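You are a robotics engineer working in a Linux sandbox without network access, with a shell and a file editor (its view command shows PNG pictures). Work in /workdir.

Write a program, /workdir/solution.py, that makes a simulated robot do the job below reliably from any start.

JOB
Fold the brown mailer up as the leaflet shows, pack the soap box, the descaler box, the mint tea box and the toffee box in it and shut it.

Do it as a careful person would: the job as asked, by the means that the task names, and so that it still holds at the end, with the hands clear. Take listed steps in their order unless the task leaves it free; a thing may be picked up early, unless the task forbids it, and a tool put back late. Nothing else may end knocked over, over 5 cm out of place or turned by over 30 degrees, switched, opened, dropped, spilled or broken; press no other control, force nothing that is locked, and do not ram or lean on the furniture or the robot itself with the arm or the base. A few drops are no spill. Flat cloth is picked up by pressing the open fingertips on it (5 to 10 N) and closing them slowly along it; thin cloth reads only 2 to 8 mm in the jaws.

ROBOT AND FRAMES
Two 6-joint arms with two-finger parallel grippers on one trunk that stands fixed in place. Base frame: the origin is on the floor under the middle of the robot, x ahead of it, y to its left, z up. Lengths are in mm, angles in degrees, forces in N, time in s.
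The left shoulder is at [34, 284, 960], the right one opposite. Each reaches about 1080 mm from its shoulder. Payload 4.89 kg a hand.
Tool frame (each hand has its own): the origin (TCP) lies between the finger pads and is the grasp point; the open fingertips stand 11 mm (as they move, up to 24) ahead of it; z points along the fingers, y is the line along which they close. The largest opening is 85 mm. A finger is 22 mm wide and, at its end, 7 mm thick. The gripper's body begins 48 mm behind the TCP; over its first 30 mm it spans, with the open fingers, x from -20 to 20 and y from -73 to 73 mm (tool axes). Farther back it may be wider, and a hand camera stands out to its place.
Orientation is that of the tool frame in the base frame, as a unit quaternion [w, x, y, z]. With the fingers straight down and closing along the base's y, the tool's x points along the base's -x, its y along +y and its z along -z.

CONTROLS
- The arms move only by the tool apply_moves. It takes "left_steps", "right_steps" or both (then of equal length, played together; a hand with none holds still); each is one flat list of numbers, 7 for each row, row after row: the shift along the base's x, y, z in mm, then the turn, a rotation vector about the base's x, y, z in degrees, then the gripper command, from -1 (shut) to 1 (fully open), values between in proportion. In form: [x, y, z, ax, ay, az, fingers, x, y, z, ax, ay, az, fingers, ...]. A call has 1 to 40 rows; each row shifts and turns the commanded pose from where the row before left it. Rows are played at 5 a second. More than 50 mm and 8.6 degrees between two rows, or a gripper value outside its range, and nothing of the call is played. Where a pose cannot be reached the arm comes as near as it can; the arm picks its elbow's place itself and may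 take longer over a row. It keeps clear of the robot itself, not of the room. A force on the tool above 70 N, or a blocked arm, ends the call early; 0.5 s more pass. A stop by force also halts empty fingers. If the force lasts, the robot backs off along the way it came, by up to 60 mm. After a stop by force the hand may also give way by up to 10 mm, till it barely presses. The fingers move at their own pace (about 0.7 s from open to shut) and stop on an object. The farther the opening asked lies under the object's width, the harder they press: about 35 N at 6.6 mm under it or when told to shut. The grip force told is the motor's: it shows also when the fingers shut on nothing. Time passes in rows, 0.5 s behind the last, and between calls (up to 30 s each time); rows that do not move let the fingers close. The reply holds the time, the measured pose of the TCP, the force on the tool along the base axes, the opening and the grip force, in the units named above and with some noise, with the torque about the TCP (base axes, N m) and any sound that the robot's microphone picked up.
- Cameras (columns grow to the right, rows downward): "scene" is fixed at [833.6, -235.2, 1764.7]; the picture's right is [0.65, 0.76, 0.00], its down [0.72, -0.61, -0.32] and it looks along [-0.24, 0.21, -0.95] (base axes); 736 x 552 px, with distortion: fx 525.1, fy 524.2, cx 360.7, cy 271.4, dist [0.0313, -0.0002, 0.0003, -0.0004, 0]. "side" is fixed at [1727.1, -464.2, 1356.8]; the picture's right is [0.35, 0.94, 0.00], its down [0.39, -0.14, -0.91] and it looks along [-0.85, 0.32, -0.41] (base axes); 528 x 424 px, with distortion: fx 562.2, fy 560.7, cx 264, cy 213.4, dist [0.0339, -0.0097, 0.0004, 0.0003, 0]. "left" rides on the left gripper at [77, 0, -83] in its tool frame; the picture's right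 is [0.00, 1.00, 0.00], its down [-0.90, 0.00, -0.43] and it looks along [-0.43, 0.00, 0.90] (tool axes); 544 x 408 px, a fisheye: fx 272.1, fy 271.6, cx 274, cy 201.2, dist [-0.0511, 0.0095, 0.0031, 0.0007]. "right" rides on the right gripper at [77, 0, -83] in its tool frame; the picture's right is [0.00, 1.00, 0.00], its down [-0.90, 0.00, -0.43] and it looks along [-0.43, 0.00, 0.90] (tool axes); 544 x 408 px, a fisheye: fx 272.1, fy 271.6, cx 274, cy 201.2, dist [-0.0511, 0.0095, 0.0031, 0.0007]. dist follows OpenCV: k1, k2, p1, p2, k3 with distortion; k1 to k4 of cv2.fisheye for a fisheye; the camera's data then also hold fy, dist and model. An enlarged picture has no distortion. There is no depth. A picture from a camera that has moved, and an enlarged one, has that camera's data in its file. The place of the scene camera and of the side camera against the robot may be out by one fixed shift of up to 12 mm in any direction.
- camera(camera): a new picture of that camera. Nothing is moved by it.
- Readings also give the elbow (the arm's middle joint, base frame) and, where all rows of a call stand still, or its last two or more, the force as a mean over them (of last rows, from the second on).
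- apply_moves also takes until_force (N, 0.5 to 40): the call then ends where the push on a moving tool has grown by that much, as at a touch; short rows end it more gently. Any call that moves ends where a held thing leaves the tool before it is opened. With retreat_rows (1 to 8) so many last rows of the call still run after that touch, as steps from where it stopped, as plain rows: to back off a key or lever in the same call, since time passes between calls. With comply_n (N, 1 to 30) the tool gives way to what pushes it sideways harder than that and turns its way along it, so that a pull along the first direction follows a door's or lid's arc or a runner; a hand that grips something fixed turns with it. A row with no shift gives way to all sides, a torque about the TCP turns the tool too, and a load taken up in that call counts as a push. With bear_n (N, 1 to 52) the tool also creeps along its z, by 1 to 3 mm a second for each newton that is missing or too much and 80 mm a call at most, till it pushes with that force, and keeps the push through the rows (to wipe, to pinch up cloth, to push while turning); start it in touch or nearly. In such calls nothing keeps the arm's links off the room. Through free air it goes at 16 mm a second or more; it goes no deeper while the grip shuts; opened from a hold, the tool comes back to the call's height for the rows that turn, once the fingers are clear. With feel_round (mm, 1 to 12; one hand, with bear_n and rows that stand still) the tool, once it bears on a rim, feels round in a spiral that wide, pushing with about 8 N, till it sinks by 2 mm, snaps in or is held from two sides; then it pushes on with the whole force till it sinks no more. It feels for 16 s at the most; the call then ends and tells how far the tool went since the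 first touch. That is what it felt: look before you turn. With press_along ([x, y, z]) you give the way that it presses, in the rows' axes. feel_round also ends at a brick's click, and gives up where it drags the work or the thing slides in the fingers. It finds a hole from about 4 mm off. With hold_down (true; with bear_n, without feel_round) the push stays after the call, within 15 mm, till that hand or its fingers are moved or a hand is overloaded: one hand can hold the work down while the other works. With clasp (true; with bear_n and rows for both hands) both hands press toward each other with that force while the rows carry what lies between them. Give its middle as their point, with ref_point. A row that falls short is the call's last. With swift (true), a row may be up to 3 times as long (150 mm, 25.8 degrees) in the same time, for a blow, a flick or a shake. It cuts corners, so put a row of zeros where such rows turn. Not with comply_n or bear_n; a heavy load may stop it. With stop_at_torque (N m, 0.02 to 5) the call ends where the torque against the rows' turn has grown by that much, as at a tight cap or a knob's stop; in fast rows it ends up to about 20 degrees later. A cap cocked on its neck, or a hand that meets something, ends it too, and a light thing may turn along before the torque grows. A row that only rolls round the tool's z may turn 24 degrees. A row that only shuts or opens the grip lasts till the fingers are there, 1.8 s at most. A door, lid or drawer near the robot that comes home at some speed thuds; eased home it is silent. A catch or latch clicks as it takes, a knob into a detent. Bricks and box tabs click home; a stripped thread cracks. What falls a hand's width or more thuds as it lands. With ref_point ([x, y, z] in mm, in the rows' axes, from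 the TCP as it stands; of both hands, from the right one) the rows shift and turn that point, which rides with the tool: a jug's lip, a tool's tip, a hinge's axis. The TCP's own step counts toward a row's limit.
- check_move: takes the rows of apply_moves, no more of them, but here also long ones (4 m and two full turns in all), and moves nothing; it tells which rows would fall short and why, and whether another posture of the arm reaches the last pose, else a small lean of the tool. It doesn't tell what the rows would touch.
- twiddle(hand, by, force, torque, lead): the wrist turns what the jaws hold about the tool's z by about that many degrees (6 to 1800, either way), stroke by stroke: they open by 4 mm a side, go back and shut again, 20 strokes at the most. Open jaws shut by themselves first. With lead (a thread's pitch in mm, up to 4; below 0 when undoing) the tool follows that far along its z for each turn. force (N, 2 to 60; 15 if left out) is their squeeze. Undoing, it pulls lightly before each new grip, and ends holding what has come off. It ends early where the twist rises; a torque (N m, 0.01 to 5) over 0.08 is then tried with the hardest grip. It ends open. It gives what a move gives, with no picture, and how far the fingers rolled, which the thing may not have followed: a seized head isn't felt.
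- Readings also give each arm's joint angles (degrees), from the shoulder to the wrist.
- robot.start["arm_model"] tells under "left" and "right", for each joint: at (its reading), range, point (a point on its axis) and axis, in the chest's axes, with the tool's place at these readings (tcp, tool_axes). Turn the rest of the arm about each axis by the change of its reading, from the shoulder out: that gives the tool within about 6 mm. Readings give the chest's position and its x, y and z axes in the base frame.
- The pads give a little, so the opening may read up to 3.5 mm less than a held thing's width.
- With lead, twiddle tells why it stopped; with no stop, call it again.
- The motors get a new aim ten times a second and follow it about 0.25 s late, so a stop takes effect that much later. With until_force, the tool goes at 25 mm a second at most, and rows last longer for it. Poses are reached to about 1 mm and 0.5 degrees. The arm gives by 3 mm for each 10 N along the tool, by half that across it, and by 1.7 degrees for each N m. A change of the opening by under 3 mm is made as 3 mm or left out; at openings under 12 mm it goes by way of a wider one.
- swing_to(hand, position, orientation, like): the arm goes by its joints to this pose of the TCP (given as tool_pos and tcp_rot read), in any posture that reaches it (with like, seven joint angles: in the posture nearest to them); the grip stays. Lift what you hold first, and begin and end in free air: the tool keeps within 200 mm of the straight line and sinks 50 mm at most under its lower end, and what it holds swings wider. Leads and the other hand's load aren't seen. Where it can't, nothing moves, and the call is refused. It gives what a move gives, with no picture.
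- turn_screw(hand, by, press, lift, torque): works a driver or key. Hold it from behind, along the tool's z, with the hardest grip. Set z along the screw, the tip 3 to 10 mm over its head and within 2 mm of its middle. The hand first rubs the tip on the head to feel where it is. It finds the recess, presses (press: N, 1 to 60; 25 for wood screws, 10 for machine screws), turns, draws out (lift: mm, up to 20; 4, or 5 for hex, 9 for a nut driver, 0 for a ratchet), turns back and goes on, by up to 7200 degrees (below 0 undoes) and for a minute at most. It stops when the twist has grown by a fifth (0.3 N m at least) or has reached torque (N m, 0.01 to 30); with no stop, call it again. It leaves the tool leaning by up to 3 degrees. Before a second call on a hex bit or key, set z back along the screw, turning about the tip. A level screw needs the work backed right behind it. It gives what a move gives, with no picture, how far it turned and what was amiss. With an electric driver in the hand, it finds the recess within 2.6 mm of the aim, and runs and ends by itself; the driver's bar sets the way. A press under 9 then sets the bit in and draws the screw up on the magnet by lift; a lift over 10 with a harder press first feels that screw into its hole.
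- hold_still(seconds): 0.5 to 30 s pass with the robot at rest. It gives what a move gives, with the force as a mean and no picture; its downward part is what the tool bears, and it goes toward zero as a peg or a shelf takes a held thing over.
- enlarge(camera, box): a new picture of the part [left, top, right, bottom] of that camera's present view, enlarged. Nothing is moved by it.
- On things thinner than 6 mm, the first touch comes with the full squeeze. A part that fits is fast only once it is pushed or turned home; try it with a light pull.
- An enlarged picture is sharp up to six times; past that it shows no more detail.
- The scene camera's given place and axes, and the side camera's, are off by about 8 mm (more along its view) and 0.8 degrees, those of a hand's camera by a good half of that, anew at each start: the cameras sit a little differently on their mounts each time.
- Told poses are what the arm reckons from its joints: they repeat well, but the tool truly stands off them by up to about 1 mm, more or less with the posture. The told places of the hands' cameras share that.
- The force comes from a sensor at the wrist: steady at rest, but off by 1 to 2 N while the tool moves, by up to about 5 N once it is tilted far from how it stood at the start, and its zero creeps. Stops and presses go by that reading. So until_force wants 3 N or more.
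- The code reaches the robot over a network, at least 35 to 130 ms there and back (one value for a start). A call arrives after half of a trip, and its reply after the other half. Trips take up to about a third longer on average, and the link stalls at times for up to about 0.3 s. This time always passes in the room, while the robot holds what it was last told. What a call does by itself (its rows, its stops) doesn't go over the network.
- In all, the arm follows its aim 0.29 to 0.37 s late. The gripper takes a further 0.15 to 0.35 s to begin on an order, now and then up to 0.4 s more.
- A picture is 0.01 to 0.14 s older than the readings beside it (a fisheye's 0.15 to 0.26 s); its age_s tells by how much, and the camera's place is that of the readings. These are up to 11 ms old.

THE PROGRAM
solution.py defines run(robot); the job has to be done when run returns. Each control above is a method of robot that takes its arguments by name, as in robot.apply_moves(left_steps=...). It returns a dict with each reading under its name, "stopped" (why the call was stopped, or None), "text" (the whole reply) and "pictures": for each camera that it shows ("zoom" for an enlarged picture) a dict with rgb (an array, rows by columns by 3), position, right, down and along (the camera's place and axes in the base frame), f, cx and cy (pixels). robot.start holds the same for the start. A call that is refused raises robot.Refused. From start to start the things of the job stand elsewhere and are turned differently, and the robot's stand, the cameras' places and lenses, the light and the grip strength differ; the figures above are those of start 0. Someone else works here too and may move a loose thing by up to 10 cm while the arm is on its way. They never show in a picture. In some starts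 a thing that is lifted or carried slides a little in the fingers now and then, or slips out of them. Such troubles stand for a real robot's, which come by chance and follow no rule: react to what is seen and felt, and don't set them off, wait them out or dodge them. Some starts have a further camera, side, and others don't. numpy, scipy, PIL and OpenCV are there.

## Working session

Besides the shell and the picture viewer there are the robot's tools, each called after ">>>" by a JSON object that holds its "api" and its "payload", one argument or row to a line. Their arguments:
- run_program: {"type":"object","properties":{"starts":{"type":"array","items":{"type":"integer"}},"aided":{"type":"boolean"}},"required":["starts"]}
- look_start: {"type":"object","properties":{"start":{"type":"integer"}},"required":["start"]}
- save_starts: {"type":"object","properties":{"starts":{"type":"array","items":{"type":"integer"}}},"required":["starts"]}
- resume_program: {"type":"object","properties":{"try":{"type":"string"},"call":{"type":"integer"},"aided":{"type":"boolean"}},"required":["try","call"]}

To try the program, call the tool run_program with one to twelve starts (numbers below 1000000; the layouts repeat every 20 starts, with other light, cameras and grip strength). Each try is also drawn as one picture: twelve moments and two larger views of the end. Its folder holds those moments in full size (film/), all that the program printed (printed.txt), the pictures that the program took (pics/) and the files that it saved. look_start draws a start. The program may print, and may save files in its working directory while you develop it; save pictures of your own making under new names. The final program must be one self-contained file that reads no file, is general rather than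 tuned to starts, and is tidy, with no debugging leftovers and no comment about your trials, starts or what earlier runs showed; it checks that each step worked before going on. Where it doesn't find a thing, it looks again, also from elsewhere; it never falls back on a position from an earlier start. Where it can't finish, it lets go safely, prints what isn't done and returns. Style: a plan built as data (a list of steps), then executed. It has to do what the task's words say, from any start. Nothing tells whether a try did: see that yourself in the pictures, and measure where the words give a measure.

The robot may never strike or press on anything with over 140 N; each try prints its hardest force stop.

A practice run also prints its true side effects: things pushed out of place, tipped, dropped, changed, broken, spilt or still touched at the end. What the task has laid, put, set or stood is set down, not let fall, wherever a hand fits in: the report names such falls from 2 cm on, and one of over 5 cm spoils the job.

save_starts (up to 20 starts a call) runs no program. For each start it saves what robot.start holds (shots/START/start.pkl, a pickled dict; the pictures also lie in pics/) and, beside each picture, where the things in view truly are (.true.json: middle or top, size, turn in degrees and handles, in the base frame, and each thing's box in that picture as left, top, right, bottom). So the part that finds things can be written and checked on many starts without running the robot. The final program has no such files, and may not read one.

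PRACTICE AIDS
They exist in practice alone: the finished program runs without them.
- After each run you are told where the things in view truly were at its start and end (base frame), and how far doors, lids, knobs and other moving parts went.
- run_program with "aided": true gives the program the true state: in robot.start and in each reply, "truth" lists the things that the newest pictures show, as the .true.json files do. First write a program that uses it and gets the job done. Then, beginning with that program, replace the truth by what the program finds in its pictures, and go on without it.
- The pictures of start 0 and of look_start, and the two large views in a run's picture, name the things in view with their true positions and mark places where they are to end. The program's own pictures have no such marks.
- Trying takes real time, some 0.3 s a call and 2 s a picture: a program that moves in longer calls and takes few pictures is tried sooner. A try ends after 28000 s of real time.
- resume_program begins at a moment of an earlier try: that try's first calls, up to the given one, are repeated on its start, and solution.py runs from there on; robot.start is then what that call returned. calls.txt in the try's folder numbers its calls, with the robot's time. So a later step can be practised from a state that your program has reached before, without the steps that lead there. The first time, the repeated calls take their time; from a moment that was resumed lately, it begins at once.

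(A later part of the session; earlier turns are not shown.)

>>> {"api": "run_program", "payload": {
  "starts": [3,5,8,9,11,13],
  "aided": true
}}

```text
start 3: the program ran to its end; ended at 32 s after 16 calls; force stops 0; side effects: none; picture: runs/029_start3/film.png
truly, at the start (base frame, mm): brown mailer middle [595.0, -172.0, 741.0], turned -37.0 degrees; soap box middle [335.0, -166.0, 749.0], turned 28.0 degrees; brown mailer inside top [597.0, -169.0, 743.0], turned -37.0 degrees; descaler box middle [294.0, -24.0, 748.0], turned 70.0 degrees; mint tea box middle [878.0, -154.0, 749.0], turned 161.0 degrees; toffee box middle [941.0, -1.0, 748.0], turned 81.0 degrees; leaflet middle [631.0, 262.0, 873.0], turned 9.0 degrees; brown mailer front wall middle [542.0, -244.0, 741.0], turned to 0.0 degrees (shut 90.0, open 0.0); brown mailer left lid wing middle [614.0, 36.0, 741.0], turned to 0.0 degrees (shut 90.0, open 0.0); brown mailer right front ear middle [640.0, -315.0, 741.0], turned to -0.0 degrees (shut 90.0, open 0.0); brown mailer left back ear middle [551.0, -29.0, 741.0], turned to 0.0 degrees (shut 90.0, open 0.0); brown mailer left front ear middle [445.0, -170.0, 741.0], turned to -0.0 degrees (shut 90.0, open 0.0); brown mailer right outer wall middle [699.0, -249.0, 741.0], turned to -0.0 degrees (shut 90.0, open 0.0); brown mailer left inner wall middle [438.0, -55.0, 741.0], turned to 0.0 degrees (shut 90.0, open 0.0); brown mailer left wall top middle [464.0, -75.0, 741.0], turned to 0.0 degrees (shut 90.0, open 0.0); brown mailer lid middle [701.0, -30.0, 741.0], turned to -0.0 degrees (shut 90.0, open 0.0)
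truly, at the end (base frame, mm): brown mailer middle [595.0, -172.0, 741.0], turned -37.0 degrees; soap box middle [335.0, -166.0, 749.0], turned 28.0 degrees; brown mailer inside top [597.0, -169.0, 743.0], turned -37.0 degrees; descaler box middle [294.0, -24.0, 748.0], turned 70.0 degrees; mint tea box middle [878.0, -154.0, 749.0], turned 161.0 degrees; toffee box middle [941.0, -1.0, 748.0], turned 81.0 degrees; brown mailer left outer wall middle [492.0, -95.0, 741.0], turned to -0.0 degrees (shut 90.0, open 0.0); brown mailer back wall middle [649.0, -100.0, 741.0], turned to -0.0 degrees (shut 90.0, open 0.0); brown mailer left back ear middle [551.0, -29.0, 741.0], turned to 0.0 degrees (shut 90.0, open 0.0); brown mailer front wall middle [542.0, -244.0, 741.0], turned to 0.0 degrees (shut 90.0, open 0.0); brown mailer left wall top middle [464.0, -75.0, 741.0], turned to 0.0 degrees (shut 90.0, open 0.0); brown mailer left front ear middle [445.0, -170.0, 741.0], turned to -0.0 degrees (shut 90.0, open 0.0); brown mailer left inner wall middle [438.0, -55.0, 741.0], turned to 0.0 degrees (shut 90.0, open 0.0); brown mailer lid middle [701.0, -30.0, 741.0], turned to -0.0 degrees (shut 90.0, open 0.0); brown mailer left lid wing middle [614.0, 36.0, 741.0], turned to 0.0 degrees (shut 90.0, open 0.0); brown mailer right outer wall middle [699.0, -249.0, 741.0], turned to -0.0 degrees (shut 90.0, open 0.0)
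truly, parts that move: brown mailer front wall turns from 90 (shut) to 0 (open) degrees: 0 at the start, 0 to 0 on the way, 0 at the end; brown mailer left lid wing turns from 90 (shut) to 0 (open) degrees: 0 at the start, 0 to 0 on the way, 0 at the end; brown mailer right front ear turns from 90 (shut) to 0 (open) degrees: -0 at the start, -0 to -0 on the way, -0 at the end; brown mailer left back ear turns from 90 (shut) to 0 (open) degrees: 0 at the start, 0 to 0 on the way, 0 at the end; brown mailer left front ear turns from 90 (shut) to 0 (open) degrees: -0 at the start, -0 to -0 on the way, -0 at the end; brown mailer right outer wall turns from 90 (shut) to 0 (open) degrees: -0 at the start, -0 to -0 on the way, -0 at the end; brown mailer left inner wall turns from 90 (shut) to 0 (open) degrees: 0 at the start, 0 to 0 on the way, 0 at the end; brown mailer left wall top turns from 90 (shut) to 0 (open) degrees: 0 at the start, 0 to 0 on the way, 0 at the end

start 5: the program ran to its end; ended at 31 s after 16 calls; force stops 0; side effects: none; picture: runs/029_start5/film.png
truly, at the start (base frame, mm): brown mailer middle [666.0, -83.0, 741.0], turned 7.0 degrees; soap box middle [470.0, 40.0, 749.0], turned -59.0 degrees; brown mailer inside top [666.0, -79.0, 743.0], turned 7.0 degrees; descaler box middle [369.0, -123.0, 748.0], turned 152.0 degrees; mint tea box middle [992.0, -144.0, 749.0], turned -117.0 degrees; toffee box middle [963.0, -20.0, 748.0], turned -101.0 degrees; leaflet middle [710.0, 331.0, 873.0], turned -3.0 degrees; brown mailer tuck flap middle [636.0, 177.0, 741.0], turned to -0.0 degrees (shut 90.0, open 0.0); brown mailer left front ear middle [556.0, -184.0, 741.0], turned to -0.0 degrees (shut 90.0, open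 0.0); brown mailer front wall middle [676.0, -171.0, 741.0], turned to 0.0 degrees (shut 90.0, open 0.0); brown mailer lid middle [646.0, 94.0, 741.0], turned to -0.0 degrees (shut 90.0, open 0.0); brown mailer right lid wing middle [755.0, 107.0, 741.0], turned to 0.0 degrees (shut 90.0, open 0.0); brown mailer left lid wing middle [537.0, 82.0, 741.0], turned to 0.0 degrees (shut 90.0, open 0.0); brown mailer left outer wall middle [538.0, -97.0, 741.0], turned to -0.0 degrees (shut 90.0, open 0.0); brown mailer right front ear middle [797.0, -156.0, 741.0], turned to -0.0 degrees (shut 90.0, open 0.0); brown mailer left wall top middle [505.0, -101.0, 741.0], turned to 0.0 degrees (shut 90.0, open 0.0)
truly, at the end (base frame, mm): brown mailer middle [666.0, -83.0, 741.0], turned 7.0 degrees; soap box middle [470.0, 40.0, 749.0], turned -59.0 degrees; brown mailer inside top [666.0, -79.0, 743.0], turned 7.0 degrees; descaler box middle [369.0, -123.0, 748.0], turned 152.0 degrees; mint tea box middle [992.0, -144.0, 749.0], turned -117.0 degrees; toffee box middle [963.0, -20.0, 748.0], turned -101.0 degrees; brown mailer left back ear middle [536.0, -9.0, 741.0], turned to 0.0 degrees (shut 90.0, open 0.0); brown mailer back wall middle [656.0, 7.0, 741.0], turned to -0.0 degrees (shut 90.0, open 0.0); brown mailer left outer wall middle [538.0, -97.0, 741.0], turned to -0.0 degrees (shut 90.0, open 0.0); brown mailer left wall top middle [505.0, -101.0, 741.0], turned to 0.0 degrees (shut 90.0, open 0.0); brown mailer left lid wing middle [537.0, 82.0, 741.0], turned to 0.0 degrees (shut 90.0, open 0.0); brown mailer lid middle [646.0, 94.0, 741.0], turned to -0.0 degrees (shut 90.0, open 0.0); brown mailer left inner wall middle [471.0, -105.0, 741.0], turned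 to 0.0 degrees (shut 90.0, open 0.0); brown mailer left front ear middle [556.0, -184.0, 741.0], turned to -0.0 degrees (shut 90.0, open 0.0); brown mailer front wall middle [676.0, -171.0, 741.0], turned to 0.0 degrees (shut 90.0, open 0.0); brown mailer right back ear middle [777.0, 19.0, 741.0], turned to 0.0 degrees (shut 90.0, open 0.0)
truly, parts that move: brown mailer tuck flap turns from 90 (shut) to 0 (open) degrees: -0 at the start, -0 to -0 on the way, -0 at the end; brown mailer left front ear turns from 90 (shut) to 0 (open) degrees: -0 at the start, -0 to -0 on the way, -0 at the end; brown mailer front wall turns from 90 (shut) to 0 (open) degrees: 0 at the start, 0 to 0 on the way, 0 at the end; brown mailer lid turns from 90 (shut) to 0 (open) degrees: -0 at the start, -0 to -0 on the way, -0 at the end; brown mailer right lid wing turns from 90 (shut) to 0 (open) degrees: 0 at the start, 0 to 0 on the way, 0 at the end; brown mailer left lid wing turns from 90 (shut) to 0 (open) degrees: 0 at the start, 0 to 0 on the way, 0 at the end; brown mailer left outer wall turns from 90 (shut) to 0 (open) degrees: -0 at the start, -0 to -0 on the way, -0 at the end; brown mailer right front ear turns from 90 (shut) to 0 (open) degrees: -0 at the start, -0 to -0 on the way, -0 at the end

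start 8: the program ran to its end; ended at 32 s after 16 calls; force stops 0; side effects: none; picture: runs/029_start8/film.png
truly, at the start (base frame, mm): brown mailer middle [600.0, -48.0, 741.0], turned 0.0 degrees; soap box middle [348.0, 99.0, 749.0], turned 169.0 degrees; brown mailer inside top [600.0, -44.0, 743.0], turned 0.0 degrees; descaler box middle [375.0, -150.0, 748.0], turned -174.0 degrees; mint tea box middle [787.0, 141.0, 749.0], turned 79.0 degrees; toffee box middle [959.0, -9.0, 748.0], turned -88.0 degrees; leaflet middle [644.0, 370.0, 873.0], turned -4.0 degrees; brown mailer tuck flap middle [601.0, 214.0, 741.0], turned to -0.0 degrees (shut 90.0, open 0.0); brown mailer lid middle [601.0, 130.0, 741.0], turned to -0.0 degrees (shut 90.0, open 0.0); brown mailer left lid wing middle [491.0, 131.0, 741.0], turned to 0.0 degrees (shut 90.0, open 0.0); brown mailer right lid wing middle [710.0, 130.0, 741.0], turned to 0.0 degrees (shut 90.0, open 0.0); brown mailer back wall middle [600.0, 42.0, 741.0], turned to -0.0 degrees (shut 90.0, open 0.0); brown mailer right front ear middle [721.0, -136.0, 741.0], turned to -0.0 degrees (shut 90.0, open 0.0); brown mailer left back ear middle [479.0, 41.0, 741.0], turned to 0.0 degrees (shut 90.0, open 0.0); brown mailer front wall middle [599.0, -137.0, 741.0], turned to 0.0 degrees (shut 90.0, open 0.0); brown mailer right back ear middle [721.0, 40.0, 741.0], turned to 0.0 degrees (shut 90.0, open 0.0)
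truly, at the end (base frame, mm): brown mailer middle [600.0, -48.0, 741.0], turned 0.0 degrees; soap box middle [348.0, 99.0, 749.0], turned 169.0 degrees; brown mailer inside top [600.0, -44.0, 743.0], turned 0.0 degrees; descaler box middle [375.0, -150.0, 748.0], turned -174.0 degrees; mint tea box middle [787.0, 141.0, 749.0], turned 79.0 degrees; toffee box middle [959.0, -9.0, 748.0], turned -88.0 degrees; brown mailer left back ear middle [479.0, 41.0, 741.0], turned to 0.0 degrees (shut 90.0, open 0.0); brown mailer back wall middle [600.0, 42.0, 741.0], turned to -0.0 degrees (shut 90.0, open 0.0); brown mailer left outer wall middle [471.0, -47.0, 741.0], turned to -0.0 degrees (shut 90.0, open 0.0); brown mailer left wall top middle [437.0, -47.0, 741.0], turned to 0.0 degrees (shut 90.0, open 0.0); brown mailer left lid wing middle [491.0, 131.0, 741.0], turned to 0.0 degrees (shut 90.0, open 0.0); brown mailer lid middle [601.0, 130.0, 741.0], turned to -0.0 degrees (shut 90.0, open 0.0); brown mailer left inner wall middle [404.0, -47.0, 741.0], turned to 0.0 degrees (shut 90.0, open 0.0); brown mailer left front ear middle [478.0, -135.0, 741.0], turned to -0.0 degrees (shut 90.0, open 0.0); brown mailer front wall middle [599.0, -137.0, 741.0], turned to 0.0 degrees (shut 90.0, open 0.0); brown mailer right back ear middle [721.0, 40.0, 741.0], turned to 0.0 degrees (shut 90.0, open 0.0)
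truly, parts that move: brown mailer tuck flap turns from 90 (shut) to 0 (open) degrees: -0 at the start, -0 to -0 on the way, -0 at the end; brown mailer lid turns from 90 (shut) to 0 (open) degrees: -0 at the start, -0 to -0 on the way, -0 at the end; brown mailer left lid wing turns from 90 (shut) to 0 (open) degrees: 0 at the start, 0 to 0 on the way, 0 at the end; brown mailer right lid wing turns from 90 (shut) to 0 (open) degrees: 0 at the start, 0 to 0 on the way, 0 at the end; brown mailer back wall turns from 90 (shut) to 0 (open) degrees: -0 at the start, -0 to -0 on the way, -0 at the end; brown mailer right front ear turns from 90 (shut) to 0 (open) degrees: -0 at the start, -0 to -0 on the way, -0 at the end; brown mailer left back ear turns from 90 (shut) to 0 (open) degrees: 0 at the start, 0 to 0 on the way, 0 at the end; brown mailer front wall turns from 90 (shut) to 0 (open) degrees: 0 at the start, 0 to 0 on the way, 0 at the end

start 9: the program ran to its end; ended at 31 s after 16 calls; force stops 0; side effects: none; picture: runs/029_start9/film.png
truly, at the start (base frame, mm): brown mailer middle [675.0, -65.0, 741.0], turned -20.0 degrees; soap box middle [447.0, -163.0, 749.0], turned 67.0 degrees; brown mailer inside top [677.0, -62.0, 743.0], turned -20.0 degrees; descaler box middle [363.0, 83.0, 748.0], turned -143.0 degrees; mint tea box middle [1002.0, -89.0, 749.0], turned -147.0 degrees; toffee box middle [996.0, 62.0, 748.0], turned -132.0 degrees; leaflet middle [686.0, 348.0, 873.0], turned 0.0 degrees; brown mailer front wall middle [644.0, -149.0, 741.0], turned to 0.0 degrees (shut 90.0, open 0.0); brown mailer left lid wing middle [635.0, 140.0, 741.0], turned to 0.0 degrees (shut 90.0, open 0.0); brown mailer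 tuck flap middle [766.0, 180.0, 741.0], turned to -0.0 degrees (shut 90.0, open 0.0); brown mailer right front ear middle [758.0, -190.0, 741.0], turned to -0.0 degrees (shut 90.0, open 0.0); brown mailer left front ear middle [531.0, -106.0, 741.0], turned to -0.0 degrees (shut 90.0, open 0.0); brown mailer lid middle [737.0, 101.0, 741.0], turned to -0.0 degrees (shut 90.0, open 0.0); brown mailer left back ear middle [592.0, 59.0, 741.0], turned to 0.0 degrees (shut 90.0, open 0.0); brown mailer right outer wall middle [796.0, -110.0, 741.0], turned to -0.0 degrees (shut 90.0, open 0.0); brown mailer right wall top middle [828.0, -122.0, 741.0], turned to 0.0 degrees (shut 90.0, open 0.0)
truly, at the end (base frame, mm): brown mailer middle [675.0, -65.0, 741.0], turned -20.0 degrees; soap box middle [447.0, -163.0, 749.0], turned 67.0 degrees; brown mailer inside top [677.0, -62.0, 743.0], turned -20.0 degrees; descaler box middle [363.0, 83.0, 748.0], turned -143.0 degrees; mint tea box middle [1002.0, -89.0, 749.0], turned -147.0 degrees; toffee box middle [996.0, 62.0, 748.0], turned -132.0 degrees; brown mailer left outer wall middle [554.0, -21.0, 741.0], turned to -0.0 degrees (shut 90.0, open 0.0); brown mailer back wall middle [706.0, 19.0, 741.0], turned to -0.0 degrees (shut 90.0, open 0.0); brown mailer left back ear middle [592.0, 59.0, 741.0], turned to 0.0 degrees (shut 90.0, open 0.0); brown mailer left wall top middle [523.0, -9.0, 741.0], turned to 0.0 degrees (shut 90.0, open 0.0); brown mailer front wall middle [644.0, -149.0, 741.0], turned to 0.0 degrees (shut 90.0, open 0.0); brown mailer left front ear middle [531.0, -106.0, 741.0], turned to -0.0 degrees (shut 90.0, open 0.0); brown mailer left inner wall middle [491.0, 3.0, 741.0], turned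 to 0.0 degrees (shut 90.0, open 0.0); brown mailer left lid wing middle [635.0, 140.0, 741.0], turned to 0.0 degrees (shut 90.0, open 0.0); brown mailer lid middle [737.0, 101.0, 741.0], turned to -0.0 degrees (shut 90.0, open 0.0); brown mailer right back ear middle [820.0, -25.0, 741.0], turned to 0.0 degrees (shut 90.0, open 0.0)
truly, parts that move: brown mailer front wall turns from 90 (shut) to 0 (open) degrees: 0 at the start, 0 to 0 on the way, 0 at the end; brown mailer left lid wing turns from 90 (shut) to 0 (open) degrees: 0 at the start, 0 to 0 on the way, 0 at the end; brown mailer tuck flap turns from 90 (shut) to 0 (open) degrees: -0 at the start, -0 to -0 on the way, -0 at the end; brown mailer right front ear turns from 90 (shut) to 0 (open) degrees: -0 at the start, -0 to -0 on the way, -0 at the end; brown mailer left front ear turns from 90 (shut) to 0 (open) degrees: -0 at the start, -0 to -0 on the way, -0 at the end; brown mailer lid turns from 90 (shut) to 0 (open) degrees: -0 at the start, -0 to -0 on the way, -0 at the end; brown mailer left back ear turns from 90 (shut) to 0 (open) degrees: 0 at the start, 0 to 0 on the way, 0 at the end; brown mailer right outer wall turns from 90 (shut) to 0 (open) degrees: -0 at the start, -0 to -0 on the way, -0 at the end

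start 11: the program ran to its end; ended at 34 s after 16 calls; force stops 0; side effects: none; picture: runs/029_start11/film.png
truly, at the start (base frame, mm): brown mailer middle [679.0, 73.0, 741.0], turned 149.0 degrees; soap box middle [381.0, -16.0, 749.0], turned -126.0 degrees; brown mailer inside top [677.0, 70.0, 743.0], turned 149.0 degrees; descaler box middle [379.0, 102.0, 748.0], turned 139.0 degrees; mint tea box middle [1063.0, -136.0, 749.0], turned 2.0 degrees; toffee box middle [965.0, -43.0, 748.0], turned -50.0 degrees; leaflet middle [769.0, 327.0, 873.0], turned -3.0 degrees; brown mailer left lid wing middle [680.0, -136.0, 741.0], turned to 0.0 degrees (shut 90.0, open 0.0); brown mailer tuck flap middle [543.0, -150.0, 741.0], turned to -0.0 degrees (shut 90.0, open 0.0); brown mailer lid middle [587.0, -78.0, 741.0], turned to -0.0 degrees (shut 90.0, open 0.0); brown mailer left back ear middle [737.0, -65.0, 741.0], turned to 0.0 degrees (shut 90.0, open 0.0); brown mailer back wall middle [632.0, -3.0, 741.0], turned to -0.0 degrees (shut 90.0, open 0.0); brown mailer right front ear middle [621.0, 212.0, 741.0], turned to -0.0 degrees (shut 90.0, open 0.0); brown mailer left wall top middle [818.0, -11.0, 741.0], turned to 0.0 degrees (shut 90.0, open 0.0); brown mailer left outer wall middle [789.0, 6.0, 741.0], turned to -0.0 degrees (shut 90.0, open 0.0); brown mailer left inner wall middle [847.0, -29.0, 741.0], turned to 0.0 degrees (shut 90.0, open 0.0)
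truly, at the end (base frame, mm): brown mailer middle [679.0, 73.0, 741.0], turned 149.0 degrees; soap box middle [381.0, -16.0, 749.0], turned -126.0 degrees; brown mailer inside top [677.0, 70.0, 743.0], turned 149.0 degrees; descaler box middle [379.0, 102.0, 748.0], turned 139.0 degrees; mint tea box middle [1063.0, -136.0, 749.0], turned 2.0 degrees; toffee box middle [965.0, -43.0, 748.0], turned -50.0 degrees; brown mailer back wall middle [632.0, -3.0, 741.0], turned to -0.0 degrees (shut 90.0, open 0.0); brown mailer right back ear middle [530.0, 61.0, 741.0], turned to 0.0 degrees (shut 90.0, open 0.0); brown mailer lid middle [587.0, -78.0, 741.0], turned to -0.0 degrees (shut 90.0, open 0.0); brown mailer right outer wall middle [569.0, 140.0, 741.0], turned to -0.0 degrees (shut 90.0, open 0.0); brown mailer right lid wing middle [493.0, -22.0, 741.0], turned to 0.0 degrees (shut 90.0, open 0.0); brown mailer right wall top middle [540.0, 158.0, 741.0], turned to 0.0 degrees (shut 90.0, open 0.0); brown mailer right inner wall middle [511.0, 175.0, 741.0], turned to 0.0 degrees (shut 90.0, open 0.0); brown mailer left back ear middle [737.0, -65.0, 741.0], turned to 0.0 degrees (shut 90.0, open 0.0); brown mailer front wall middle [725.0, 150.0, 741.0], turned to 0.0 degrees (shut 90.0, open 0.0); brown mailer right front ear middle [621.0, 212.0, 741.0], turned to -0.0 degrees (shut 90.0, open 0.0)
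truly, parts that move: brown mailer left lid wing turns from 90 (shut) to 0 (open) degrees: 0 at the start, 0 to 0 on the way, 0 at the end; brown mailer tuck flap turns from 90 (shut) to 0 (open) degrees: -0 at the start, -0 to -0 on the way, -0 at the end; brown mailer lid turns from 90 (shut) to 0 (open) degrees: -0 at the start, -0 to -0 on the way, -0 at the end; brown mailer left back ear turns from 90 (shut) to 0 (open) degrees: 0 at the start, 0 to 0 on the way, 0 at the end; brown mailer back wall turns from 90 (shut) to 0 (open) degrees: -0 at the start, -0 to -0 on the way, -0 at the end; brown mailer right front ear turns from 90 (shut) to 0 (open) degrees: -0 at the start, -0 to -0 on the way, -0 at the end; brown mailer left wall top turns from 90 (shut) to 0 (open) degrees: 0 at the start, 0 to 0 on the way, 0 at the end; brown mailer left outer wall turns from 90 (shut) to 0 (open) degrees: -0 at the start, -0 to -0 on the way, -0 at the end

start 13: the program ran to its end; ended at 30 s after 16 calls; force stops 0; side effects: none; picture: runs/029_start13/film.png
truly, at the start (base frame, mm): brown mailer middle [676.0, -103.0, 741.0], turned -20.0 degrees; soap box middle [392.0, -59.0, 749.0], turned -102.0 degrees; brown mailer inside top [677.0, -99.0, 743.0], turned -20.0 degrees; descaler box middle [414.0, -180.0, 748.0], turned -129.0 degrees; mint tea box middle [989.0, 121.0, 749.0], turned -117.0 degrees; toffee box middle [956.0, -44.0, 748.0], turned -145.0 degrees; brown mailer front wall middle [646.0, -187.0, 741.0], turned to 0.0 degrees (shut 90.0, open 0.0); brown mailer left lid wing middle [633.0, 102.0, 741.0], turned to 0.0 degrees (shut 90.0, open 0.0); leaflet middle [760.0, 319.0, 873.0], turned -7.0 degrees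; brown mailer left front ear middle [532.0, -145.0, 741.0], turned to -0.0 degrees (shut 90.0, open 0.0); brown mailer left back ear middle [591.0, 21.0, 741.0], turned to 0.0 degrees (shut 90.0, open 0.0); brown mailer right front ear middle [760.0, -227.0, 741.0], turned to -0.0 degrees (shut 90.0, open 0.0); brown mailer left inner wall middle [491.0, -37.0, 741.0], turned to 0.0 degrees (shut 90.0, open 0.0); brown mailer left wall top middle [522.0, -48.0, 741.0], turned to 0.0 degrees (shut 90.0, open 0.0); brown mailer lid middle [735.0, 64.0, 741.0], turned to -0.0 degrees (shut 90.0, open 0.0); brown mailer tuck flap middle [764.0, 144.0, 741.0], turned to -0.0 degrees (shut 90.0, open 0.0)
truly, at the end (base frame, mm): brown mailer middle [676.0, -103.0, 741.0], turned -20.0 degrees; soap box middle [392.0, -59.0, 749.0], turned -102.0 degrees; brown mailer inside top [677.0, -99.0, 743.0], turned -20.0 degrees; descaler box middle [414.0, -180.0, 748.0], turned -129.0 degrees; mint tea box middle [989.0, 121.0, 749.0], turned -117.0 degrees; toffee box middle [956.0, -44.0, 748.0], turned -145.0 degrees; brown mailer left outer wall middle [554.0, -59.0, 741.0], turned to -0.0 degrees (shut 90.0, open 0.0); brown mailer back wall middle [706.0, -18.0, 741.0], turned to -0.0 degrees (shut 90.0, open 0.0); brown mailer left back ear middle [591.0, 21.0, 741.0], turned to 0.0 degrees (shut 90.0, open 0.0); brown mailer left wall top middle [522.0, -48.0, 741.0], turned to 0.0 degrees (shut 90.0, open 0.0); brown mailer front wall middle [646.0, -187.0, 741.0], turned to 0.0 degrees (shut 90.0, open 0.0); brown mailer left front ear middle [532.0, -145.0, 741.0], turned to -0.0 degrees (shut 90.0, open 0.0); brown mailer left inner wall middle [491.0, -37.0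, 741.0], turned to 0.0 degrees (shut 90.0, open 0.0); brown mailer lid middle [735.0, 64.0, 741.0], turned to -0.0 degrees (shut 90.0, open 0.0); brown mailer left lid wing middle [633.0, 102.0, 741.0], turned to 0.0 degrees (shut 90.0, open 0.0); brown mailer right back ear middle [819.0, -60.0, 741.0], turned to 0.0 degrees (shut 90.0, open 0.0)
truly, parts that move: brown mailer front wall turns from 90 (shut) to 0 (open) degrees: 0 at the start, 0 to 0 on the way, 0 at the end; brown mailer left lid wing turns from 90 (shut) to 0 (open) degrees: 0 at the start, 0 to 0 on the way, 0 at the end; brown mailer left front ear turns from 90 (shut) to 0 (open) degrees: -0 at the start, -0 to -0 on the way, -0 at the end; brown mailer left back ear turns from 90 (shut) to 0 (open) degrees: 0 at the start, 0 to 0 on the way, 0 at the end; brown mailer right front ear turns from 90 (shut) to 0 (open) degrees: -0 at the start, -0 to -0 on the way, -0 at the end; brown mailer left inner wall turns from 90 (shut) to 0 (open) degrees: 0 at the start, 0 to 0 on the way, 0 at the end; brown mailer left wall top turns from 90 (shut) to 0 (open) degrees: 0 at the start, 0 to 0 on the way, 0 at the end; brown mailer lid turns from 90 (shut) to 0 (open) degrees: -0 at the start, -0 to -0 on the way, -0 at the end
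```

```bash
cd /workdir && ls && wc -l *.py
```

```text
__pycache__
body.py
core.py
dev.py
dry.py
exp.py
exp_fold.py
fold.py
k1.py
kin.py
lib.py
mine
mk.sh
mon.py
pics
r1.py
r2.py
r3.py
runs
shots
shut.py
sim.py
solution.py
start0
t0.py
t1.py
t2.py
t3.py
util.py
   48 body.py
  182 core.py
   48 dev.py
   33 dry.py
   11 exp.py
    5 exp_fold.py
  229 fold.py
   18 k1.py
   24 kin.py
   75 lib.py
    7 mon.py
    6 r1.py
   26 r2.py
   24 r3.py
   80 shut.py
  230 sim.py
  598 solution.py
    3 t0.py
   28 t1.py
    6 t2.py
    5 t3.py
   29 util.py
 1715 total
```

```bash
cd /workdir && cat core.py body.py
```

```text
import re

import numpy as np
import cv2
from scipy.spatial.transform import Rotation

HANDS = ('left', 'right')


def sin(a):
    return np.sin(np.radians(a))


def cos(a):
    return np.cos(np.radians(a))


def unit(v):
    v = np.asarray(v, float)
    return v / np.linalg.norm(v)


def wrap(a, span=360):
    return (a + span / 2) % span - span / 2


def turn(vector):
    """Rotation matrix of a rotation vector in degrees."""
    return cv2.Rodrigues(np.radians(np.asarray(vector, float)))[0]


def about_z(a):
    return np.array([[cos(a), -sin(a), 0], [sin(a), cos(a), 0], [0, 0, 1]])


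class Failed(Exception):
    """A step did not do what it should."""


class Frame:
    """A level frame: its origin in the base frame and its turn about z."""

    def __init__(self, origin=(0, 0, 0), yaw=0):
        self.origin, self.yaw = np.array(origin, float), float(yaw)
        self.axes = about_z(yaw)

    def out(self, points):
        return np.asarray(points, float) @ self.axes.T + self.origin

    def into(self, points):
        return (np.asarray(points, float) - self.origin) @ self.axes

    def pose_out(self, p):
        return np.r_[self.out(p[:3]), p[3] + self.yaw, self.axes[:2, :2] @ p[4:6], p[6]]

    def pose_into(self, p):
        return np.r_[self.into(p[:3]), p[3] - self.yaw, p[4:6] @ self.axes[:2, :2], p[6]]


# A hand's pose is seven numbers: the point midway between the fingertips' ends, the azimuth of the
# hand camera, the lean of the hand away from upright (a level vector, in degrees) and the opening.

def to(x=None, y=None, z=None, az=None, lean=(None, None), jaws=None):
    """A waypoint; what is left out stays as it was."""
    return np.array([x, y, z, az, *lean, jaws], float)


def finger_reach(opening):
    """How far the fingertips stand ahead of the TCP."""
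    return np.sqrt(57.5 ** 2 - (opening / 2 - 5.6) ** 2) - 33.1


def tool_axes(pose):
    return turn([-pose[5], pose[4], 0]) @ about_z(pose[3]) @ np.diag([1., -1., -1.])


def tcp_of(pose):
    return pose[:3] - tool_axes(pose)[:, 2] * finger_reach(pose[6])


def row_between(a, b):
    swing = Rotation.from_matrix(tool_axes(b) @ tool_axes(a).T).as_rotvec(degrees=True)
    return np.round([*(tcp_of(b) - tcp_of(a)), *swing, b[6] / 42.5 - 1], 4).tolist()


class Arms:
    """Moves the hands through waypoints given in a frame of the caller's choice."""

    def __init__(self, robot):
        self.robot, self.reading = robot, robot.start
        self.frame = Frame()
        self.aim = {}
        for hand in HANDS:
            opening = robot.start[hand + '_gripper_width']
            self.aim[hand] = np.r_[0, 0, 0, 180, 0, 0, 0 if opening < 4 else min(opening, 85)]
            self.aim[hand] = self.measured(hand)

    def tool(self, hand):
        w, x, y, z = self.reading[hand + '_tcp_rot']
        return np.array(self.reading[hand + '_tool_pos'], float), Rotation.from_quat([x, y, z, w]).as_matrix()

    def measured(self, hand):
        (tcp, axes), aim = self.tool(hand), self.aim[hand]
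        level = np.hypot(*axes[:2, 2]) + 1e-12
        lean = -axes[:2, 2] / level * np.degrees(np.arctan2(level, -axes[2, 2]))
        camera = turn([lean[1], -lean[0], 0]) @ axes[:, 0]
        azimuth = aim[3] + wrap(np.degrees(np.arctan2(camera[1], camera[0])) - aim[3])
        return np.r_[tcp + axes[:, 2] * finger_reach(aim[6]), azimuth, lean, aim[6]]

    def pose(self, hand):
        return self.frame.pose_into(self.aim[hand])

    def tip(self, hand):
        return self.frame.into(self.measured(hand)[:3])

    def force(self, hand):
        return np.array(self.reading[hand + '_force']) @ self.frame.axes

    def opening(self, hand):
        return self.reading[hand + '_gripper_width']

    def call(self, control, **arguments):
        self.reading = getattr(self.robot, control)(**arguments)
        return self.reading

    def move(self, ways, pace=45, rest=0, **options):
        """Plays the hands' waypoints side by side. Returns False if the robot stopped at a touch."""
        paths = {hand: [self.aim[hand]] for hand in ways}
        for i in range(max(map(len, ways.values()))):
            ends, count = {}, 1
            for hand, way in ways.items():
                a, wish = paths[hand][-1], way[i] if i < len(way) else to()
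                b = ends[hand] = self.frame.pose_out(np.where(np.isnan(wish), self.frame.pose_into(a), wish))
                swing = np.hypot(b[3] - a[3], np.linalg.norm(b[4:6] - a[4:6]))
                count = max(count, np.linalg.norm(tcp_of(b) - tcp_of(a)) / pace, swing / 7)
            for hand, path in paths.items():
                path += list(np.linspace(path[-1], ends[hand], int(np.ceil(count)) + 1)[1:])
        return self.play({hand: path[1:] + path[-1:] * rest for hand, path in paths.items()}, **options)

    def play(self, paths, **options):
        done, total = 0, min(map(len, paths.values()))
        while done < total:
            parts = {hand: [self.aim[hand]] + path[done:done + 40] for hand, path in paths.items()}
            steps = {hand + '_steps': [number for a, b in zip(part, part[1:]) for number in row_between(a, b)]
                     for hand, part in parts.items()}
            stopped = self.call('apply_moves', **steps, **options)['stopped']
            row = re.search(r'row (\d+)', stopped or '')
            played = min(int(row[1]) if row else 40, total - done)
            for hand, part in parts.items():
                self.aim[hand] = part[played]
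                if stopped or 'bear_n' in options or np.linalg.norm(self.force(hand)) < 2:
                    self.aim[hand] = self.measured(hand)
            if 'out of reach' in self.reading['text']:
                self.aim.update({hand: self.measured(hand) for hand in parts})
                raise Failed('a hand could not reach its place')
            if stopped and 'left the tool' in stopped:
                self.move({hand: [self.frame.pose_into(part[played])] for hand, part in parts.items()})
            elif stopped and 'until_force' in options and 'limit' not in stopped:
                return False
            elif stopped:
                raise Failed('the arm was stopped: %s' % stopped)
            done += played
        return True

    def go(self, hand, *way, **options):
        return self.move({hand: way}, **options)

    def shift(self, hand, x=0, y=0, z=0, **options):
        return self.go(hand, to(*self.pose(hand)[:3] + (x, y, z)), **options)

    def jaws(self, hand, opening):
        """Opens or shuts the fingers with the hand at rest."""
        pose = self.pose(hand)
        tip = pose[:3] + tool_axes(pose)[:, 2] * (finger_reach(opening) - finger_reach(pose[6]))
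        self.go(hand, to(*tip, jaws=opening))

    def feel(self, hand, x=0, y=0, z=0, force=3, pace=3):
        """Moves until the hand touches something; gives the fingertip's place then, else None."""
        return None if self.shift(hand, x, y, z, pace=pace, until_force=force) else self.tip(hand)

    def bear(self, hand, force):
        self.go(hand, to(), rest=5, bear_n=force, press_along=[0, 0, -1], hold_down=True)


# ---------------------------------------------------------------- the shape of the arms

UPPER_ARM, FOREARM, WRIST_OFFSET = 425, 392, 134


def balls(a, b, radius, count):
    return np.c_[np.linspace(a, b, count), np.full(count, radius)]


class Body:
    """One arm in its elbow-up posture, as a chain of balls."""

    def __init__(self, start, hand):
        self.foot = np.array(start['arm_model'][hand]['point'][0]) + start['chest position']
        self.side = np.sign(self.foot[1])

    def shape(self, pose):
        """The balls (x, y, z, radius) of the arm and of the hand, and how far the pose is within reach (mm)."""
        axes, tcp = tool_axes(pose), tcp_of(pose)
        x, y, z = axes.T
        wrist = tcp - 242 * z
        span = wrist - self.foot
        pan = np.arctan2(span[1], span[0]) + self.side * np.arcsin(min(1, WRIST_OFFSET / np.hypot(*span[:2])))
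        ahead, left = np.array([np.cos(pan), np.sin(pan), 0]), np.array([-np.sin(pan), np.cos(pan), 0])
        inward, neck = -self.side * left, unit(np.cross(z, left))
        knee = wrist - 100 * neck
        chord = knee - WRIST_OFFSET * inward - self.foot
        length = np.linalg.norm(chord)
        along = min(UPPER_ARM, (UPPER_ARM ** 2 - FOREARM ** 2 + length ** 2) / (2 * length))
        elbow = self.foot + (along * chord + np.sqrt(UPPER_ARM ** 2 - along ** 2) * np.cross(chord, left)) / length
        roll = np.degrees(np.arccos(np.clip(-x @ neck, -1, 1)))
        arm = np.vstack([balls(self.foot + 138 * inward, elbow + 138 * inward, 52, 9),
                         balls(elbow + 27 * inward, elbow + 147 * inward, 56, 4),
                         balls(elbow + 7 * inward, knee - 127 * inward, 40, 12),
                         balls(knee - 147 * inward, knee, 41, 5), balls(knee - 10 * neck, wrist + 10 * neck, 41, 4),
                         balls(wrist - 20 * z, tcp - 125 * z, 40, 5)])
        spread, tip = (pose[6] / 2 + 3) * y, pose[:3] - 10 * z
        hand = np.vstack([balls(tcp - 100 * z - 38 * x, tcp - 100 * z + 82 * x, 22, 5),
                          balls(tcp - 62 * z - 54 * y, tcp - 62 * z + 54 * y, 20, 5),
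                          balls(tip - spread, tcp - 62 * z - 54 * y, 13, 4),
                          balls(tip + spread, tcp - 62 * z + 54 * y, 13, 4)])
        return arm, hand, min(UPPER_ARM + FOREARM - length, 2 * (174 - roll))


def gap_between(a, b):
    return (np.linalg.norm(a[:, None, :3] - b[:, :3], axis=2) - a[:, 3:] - b[:, 3]).min()
```

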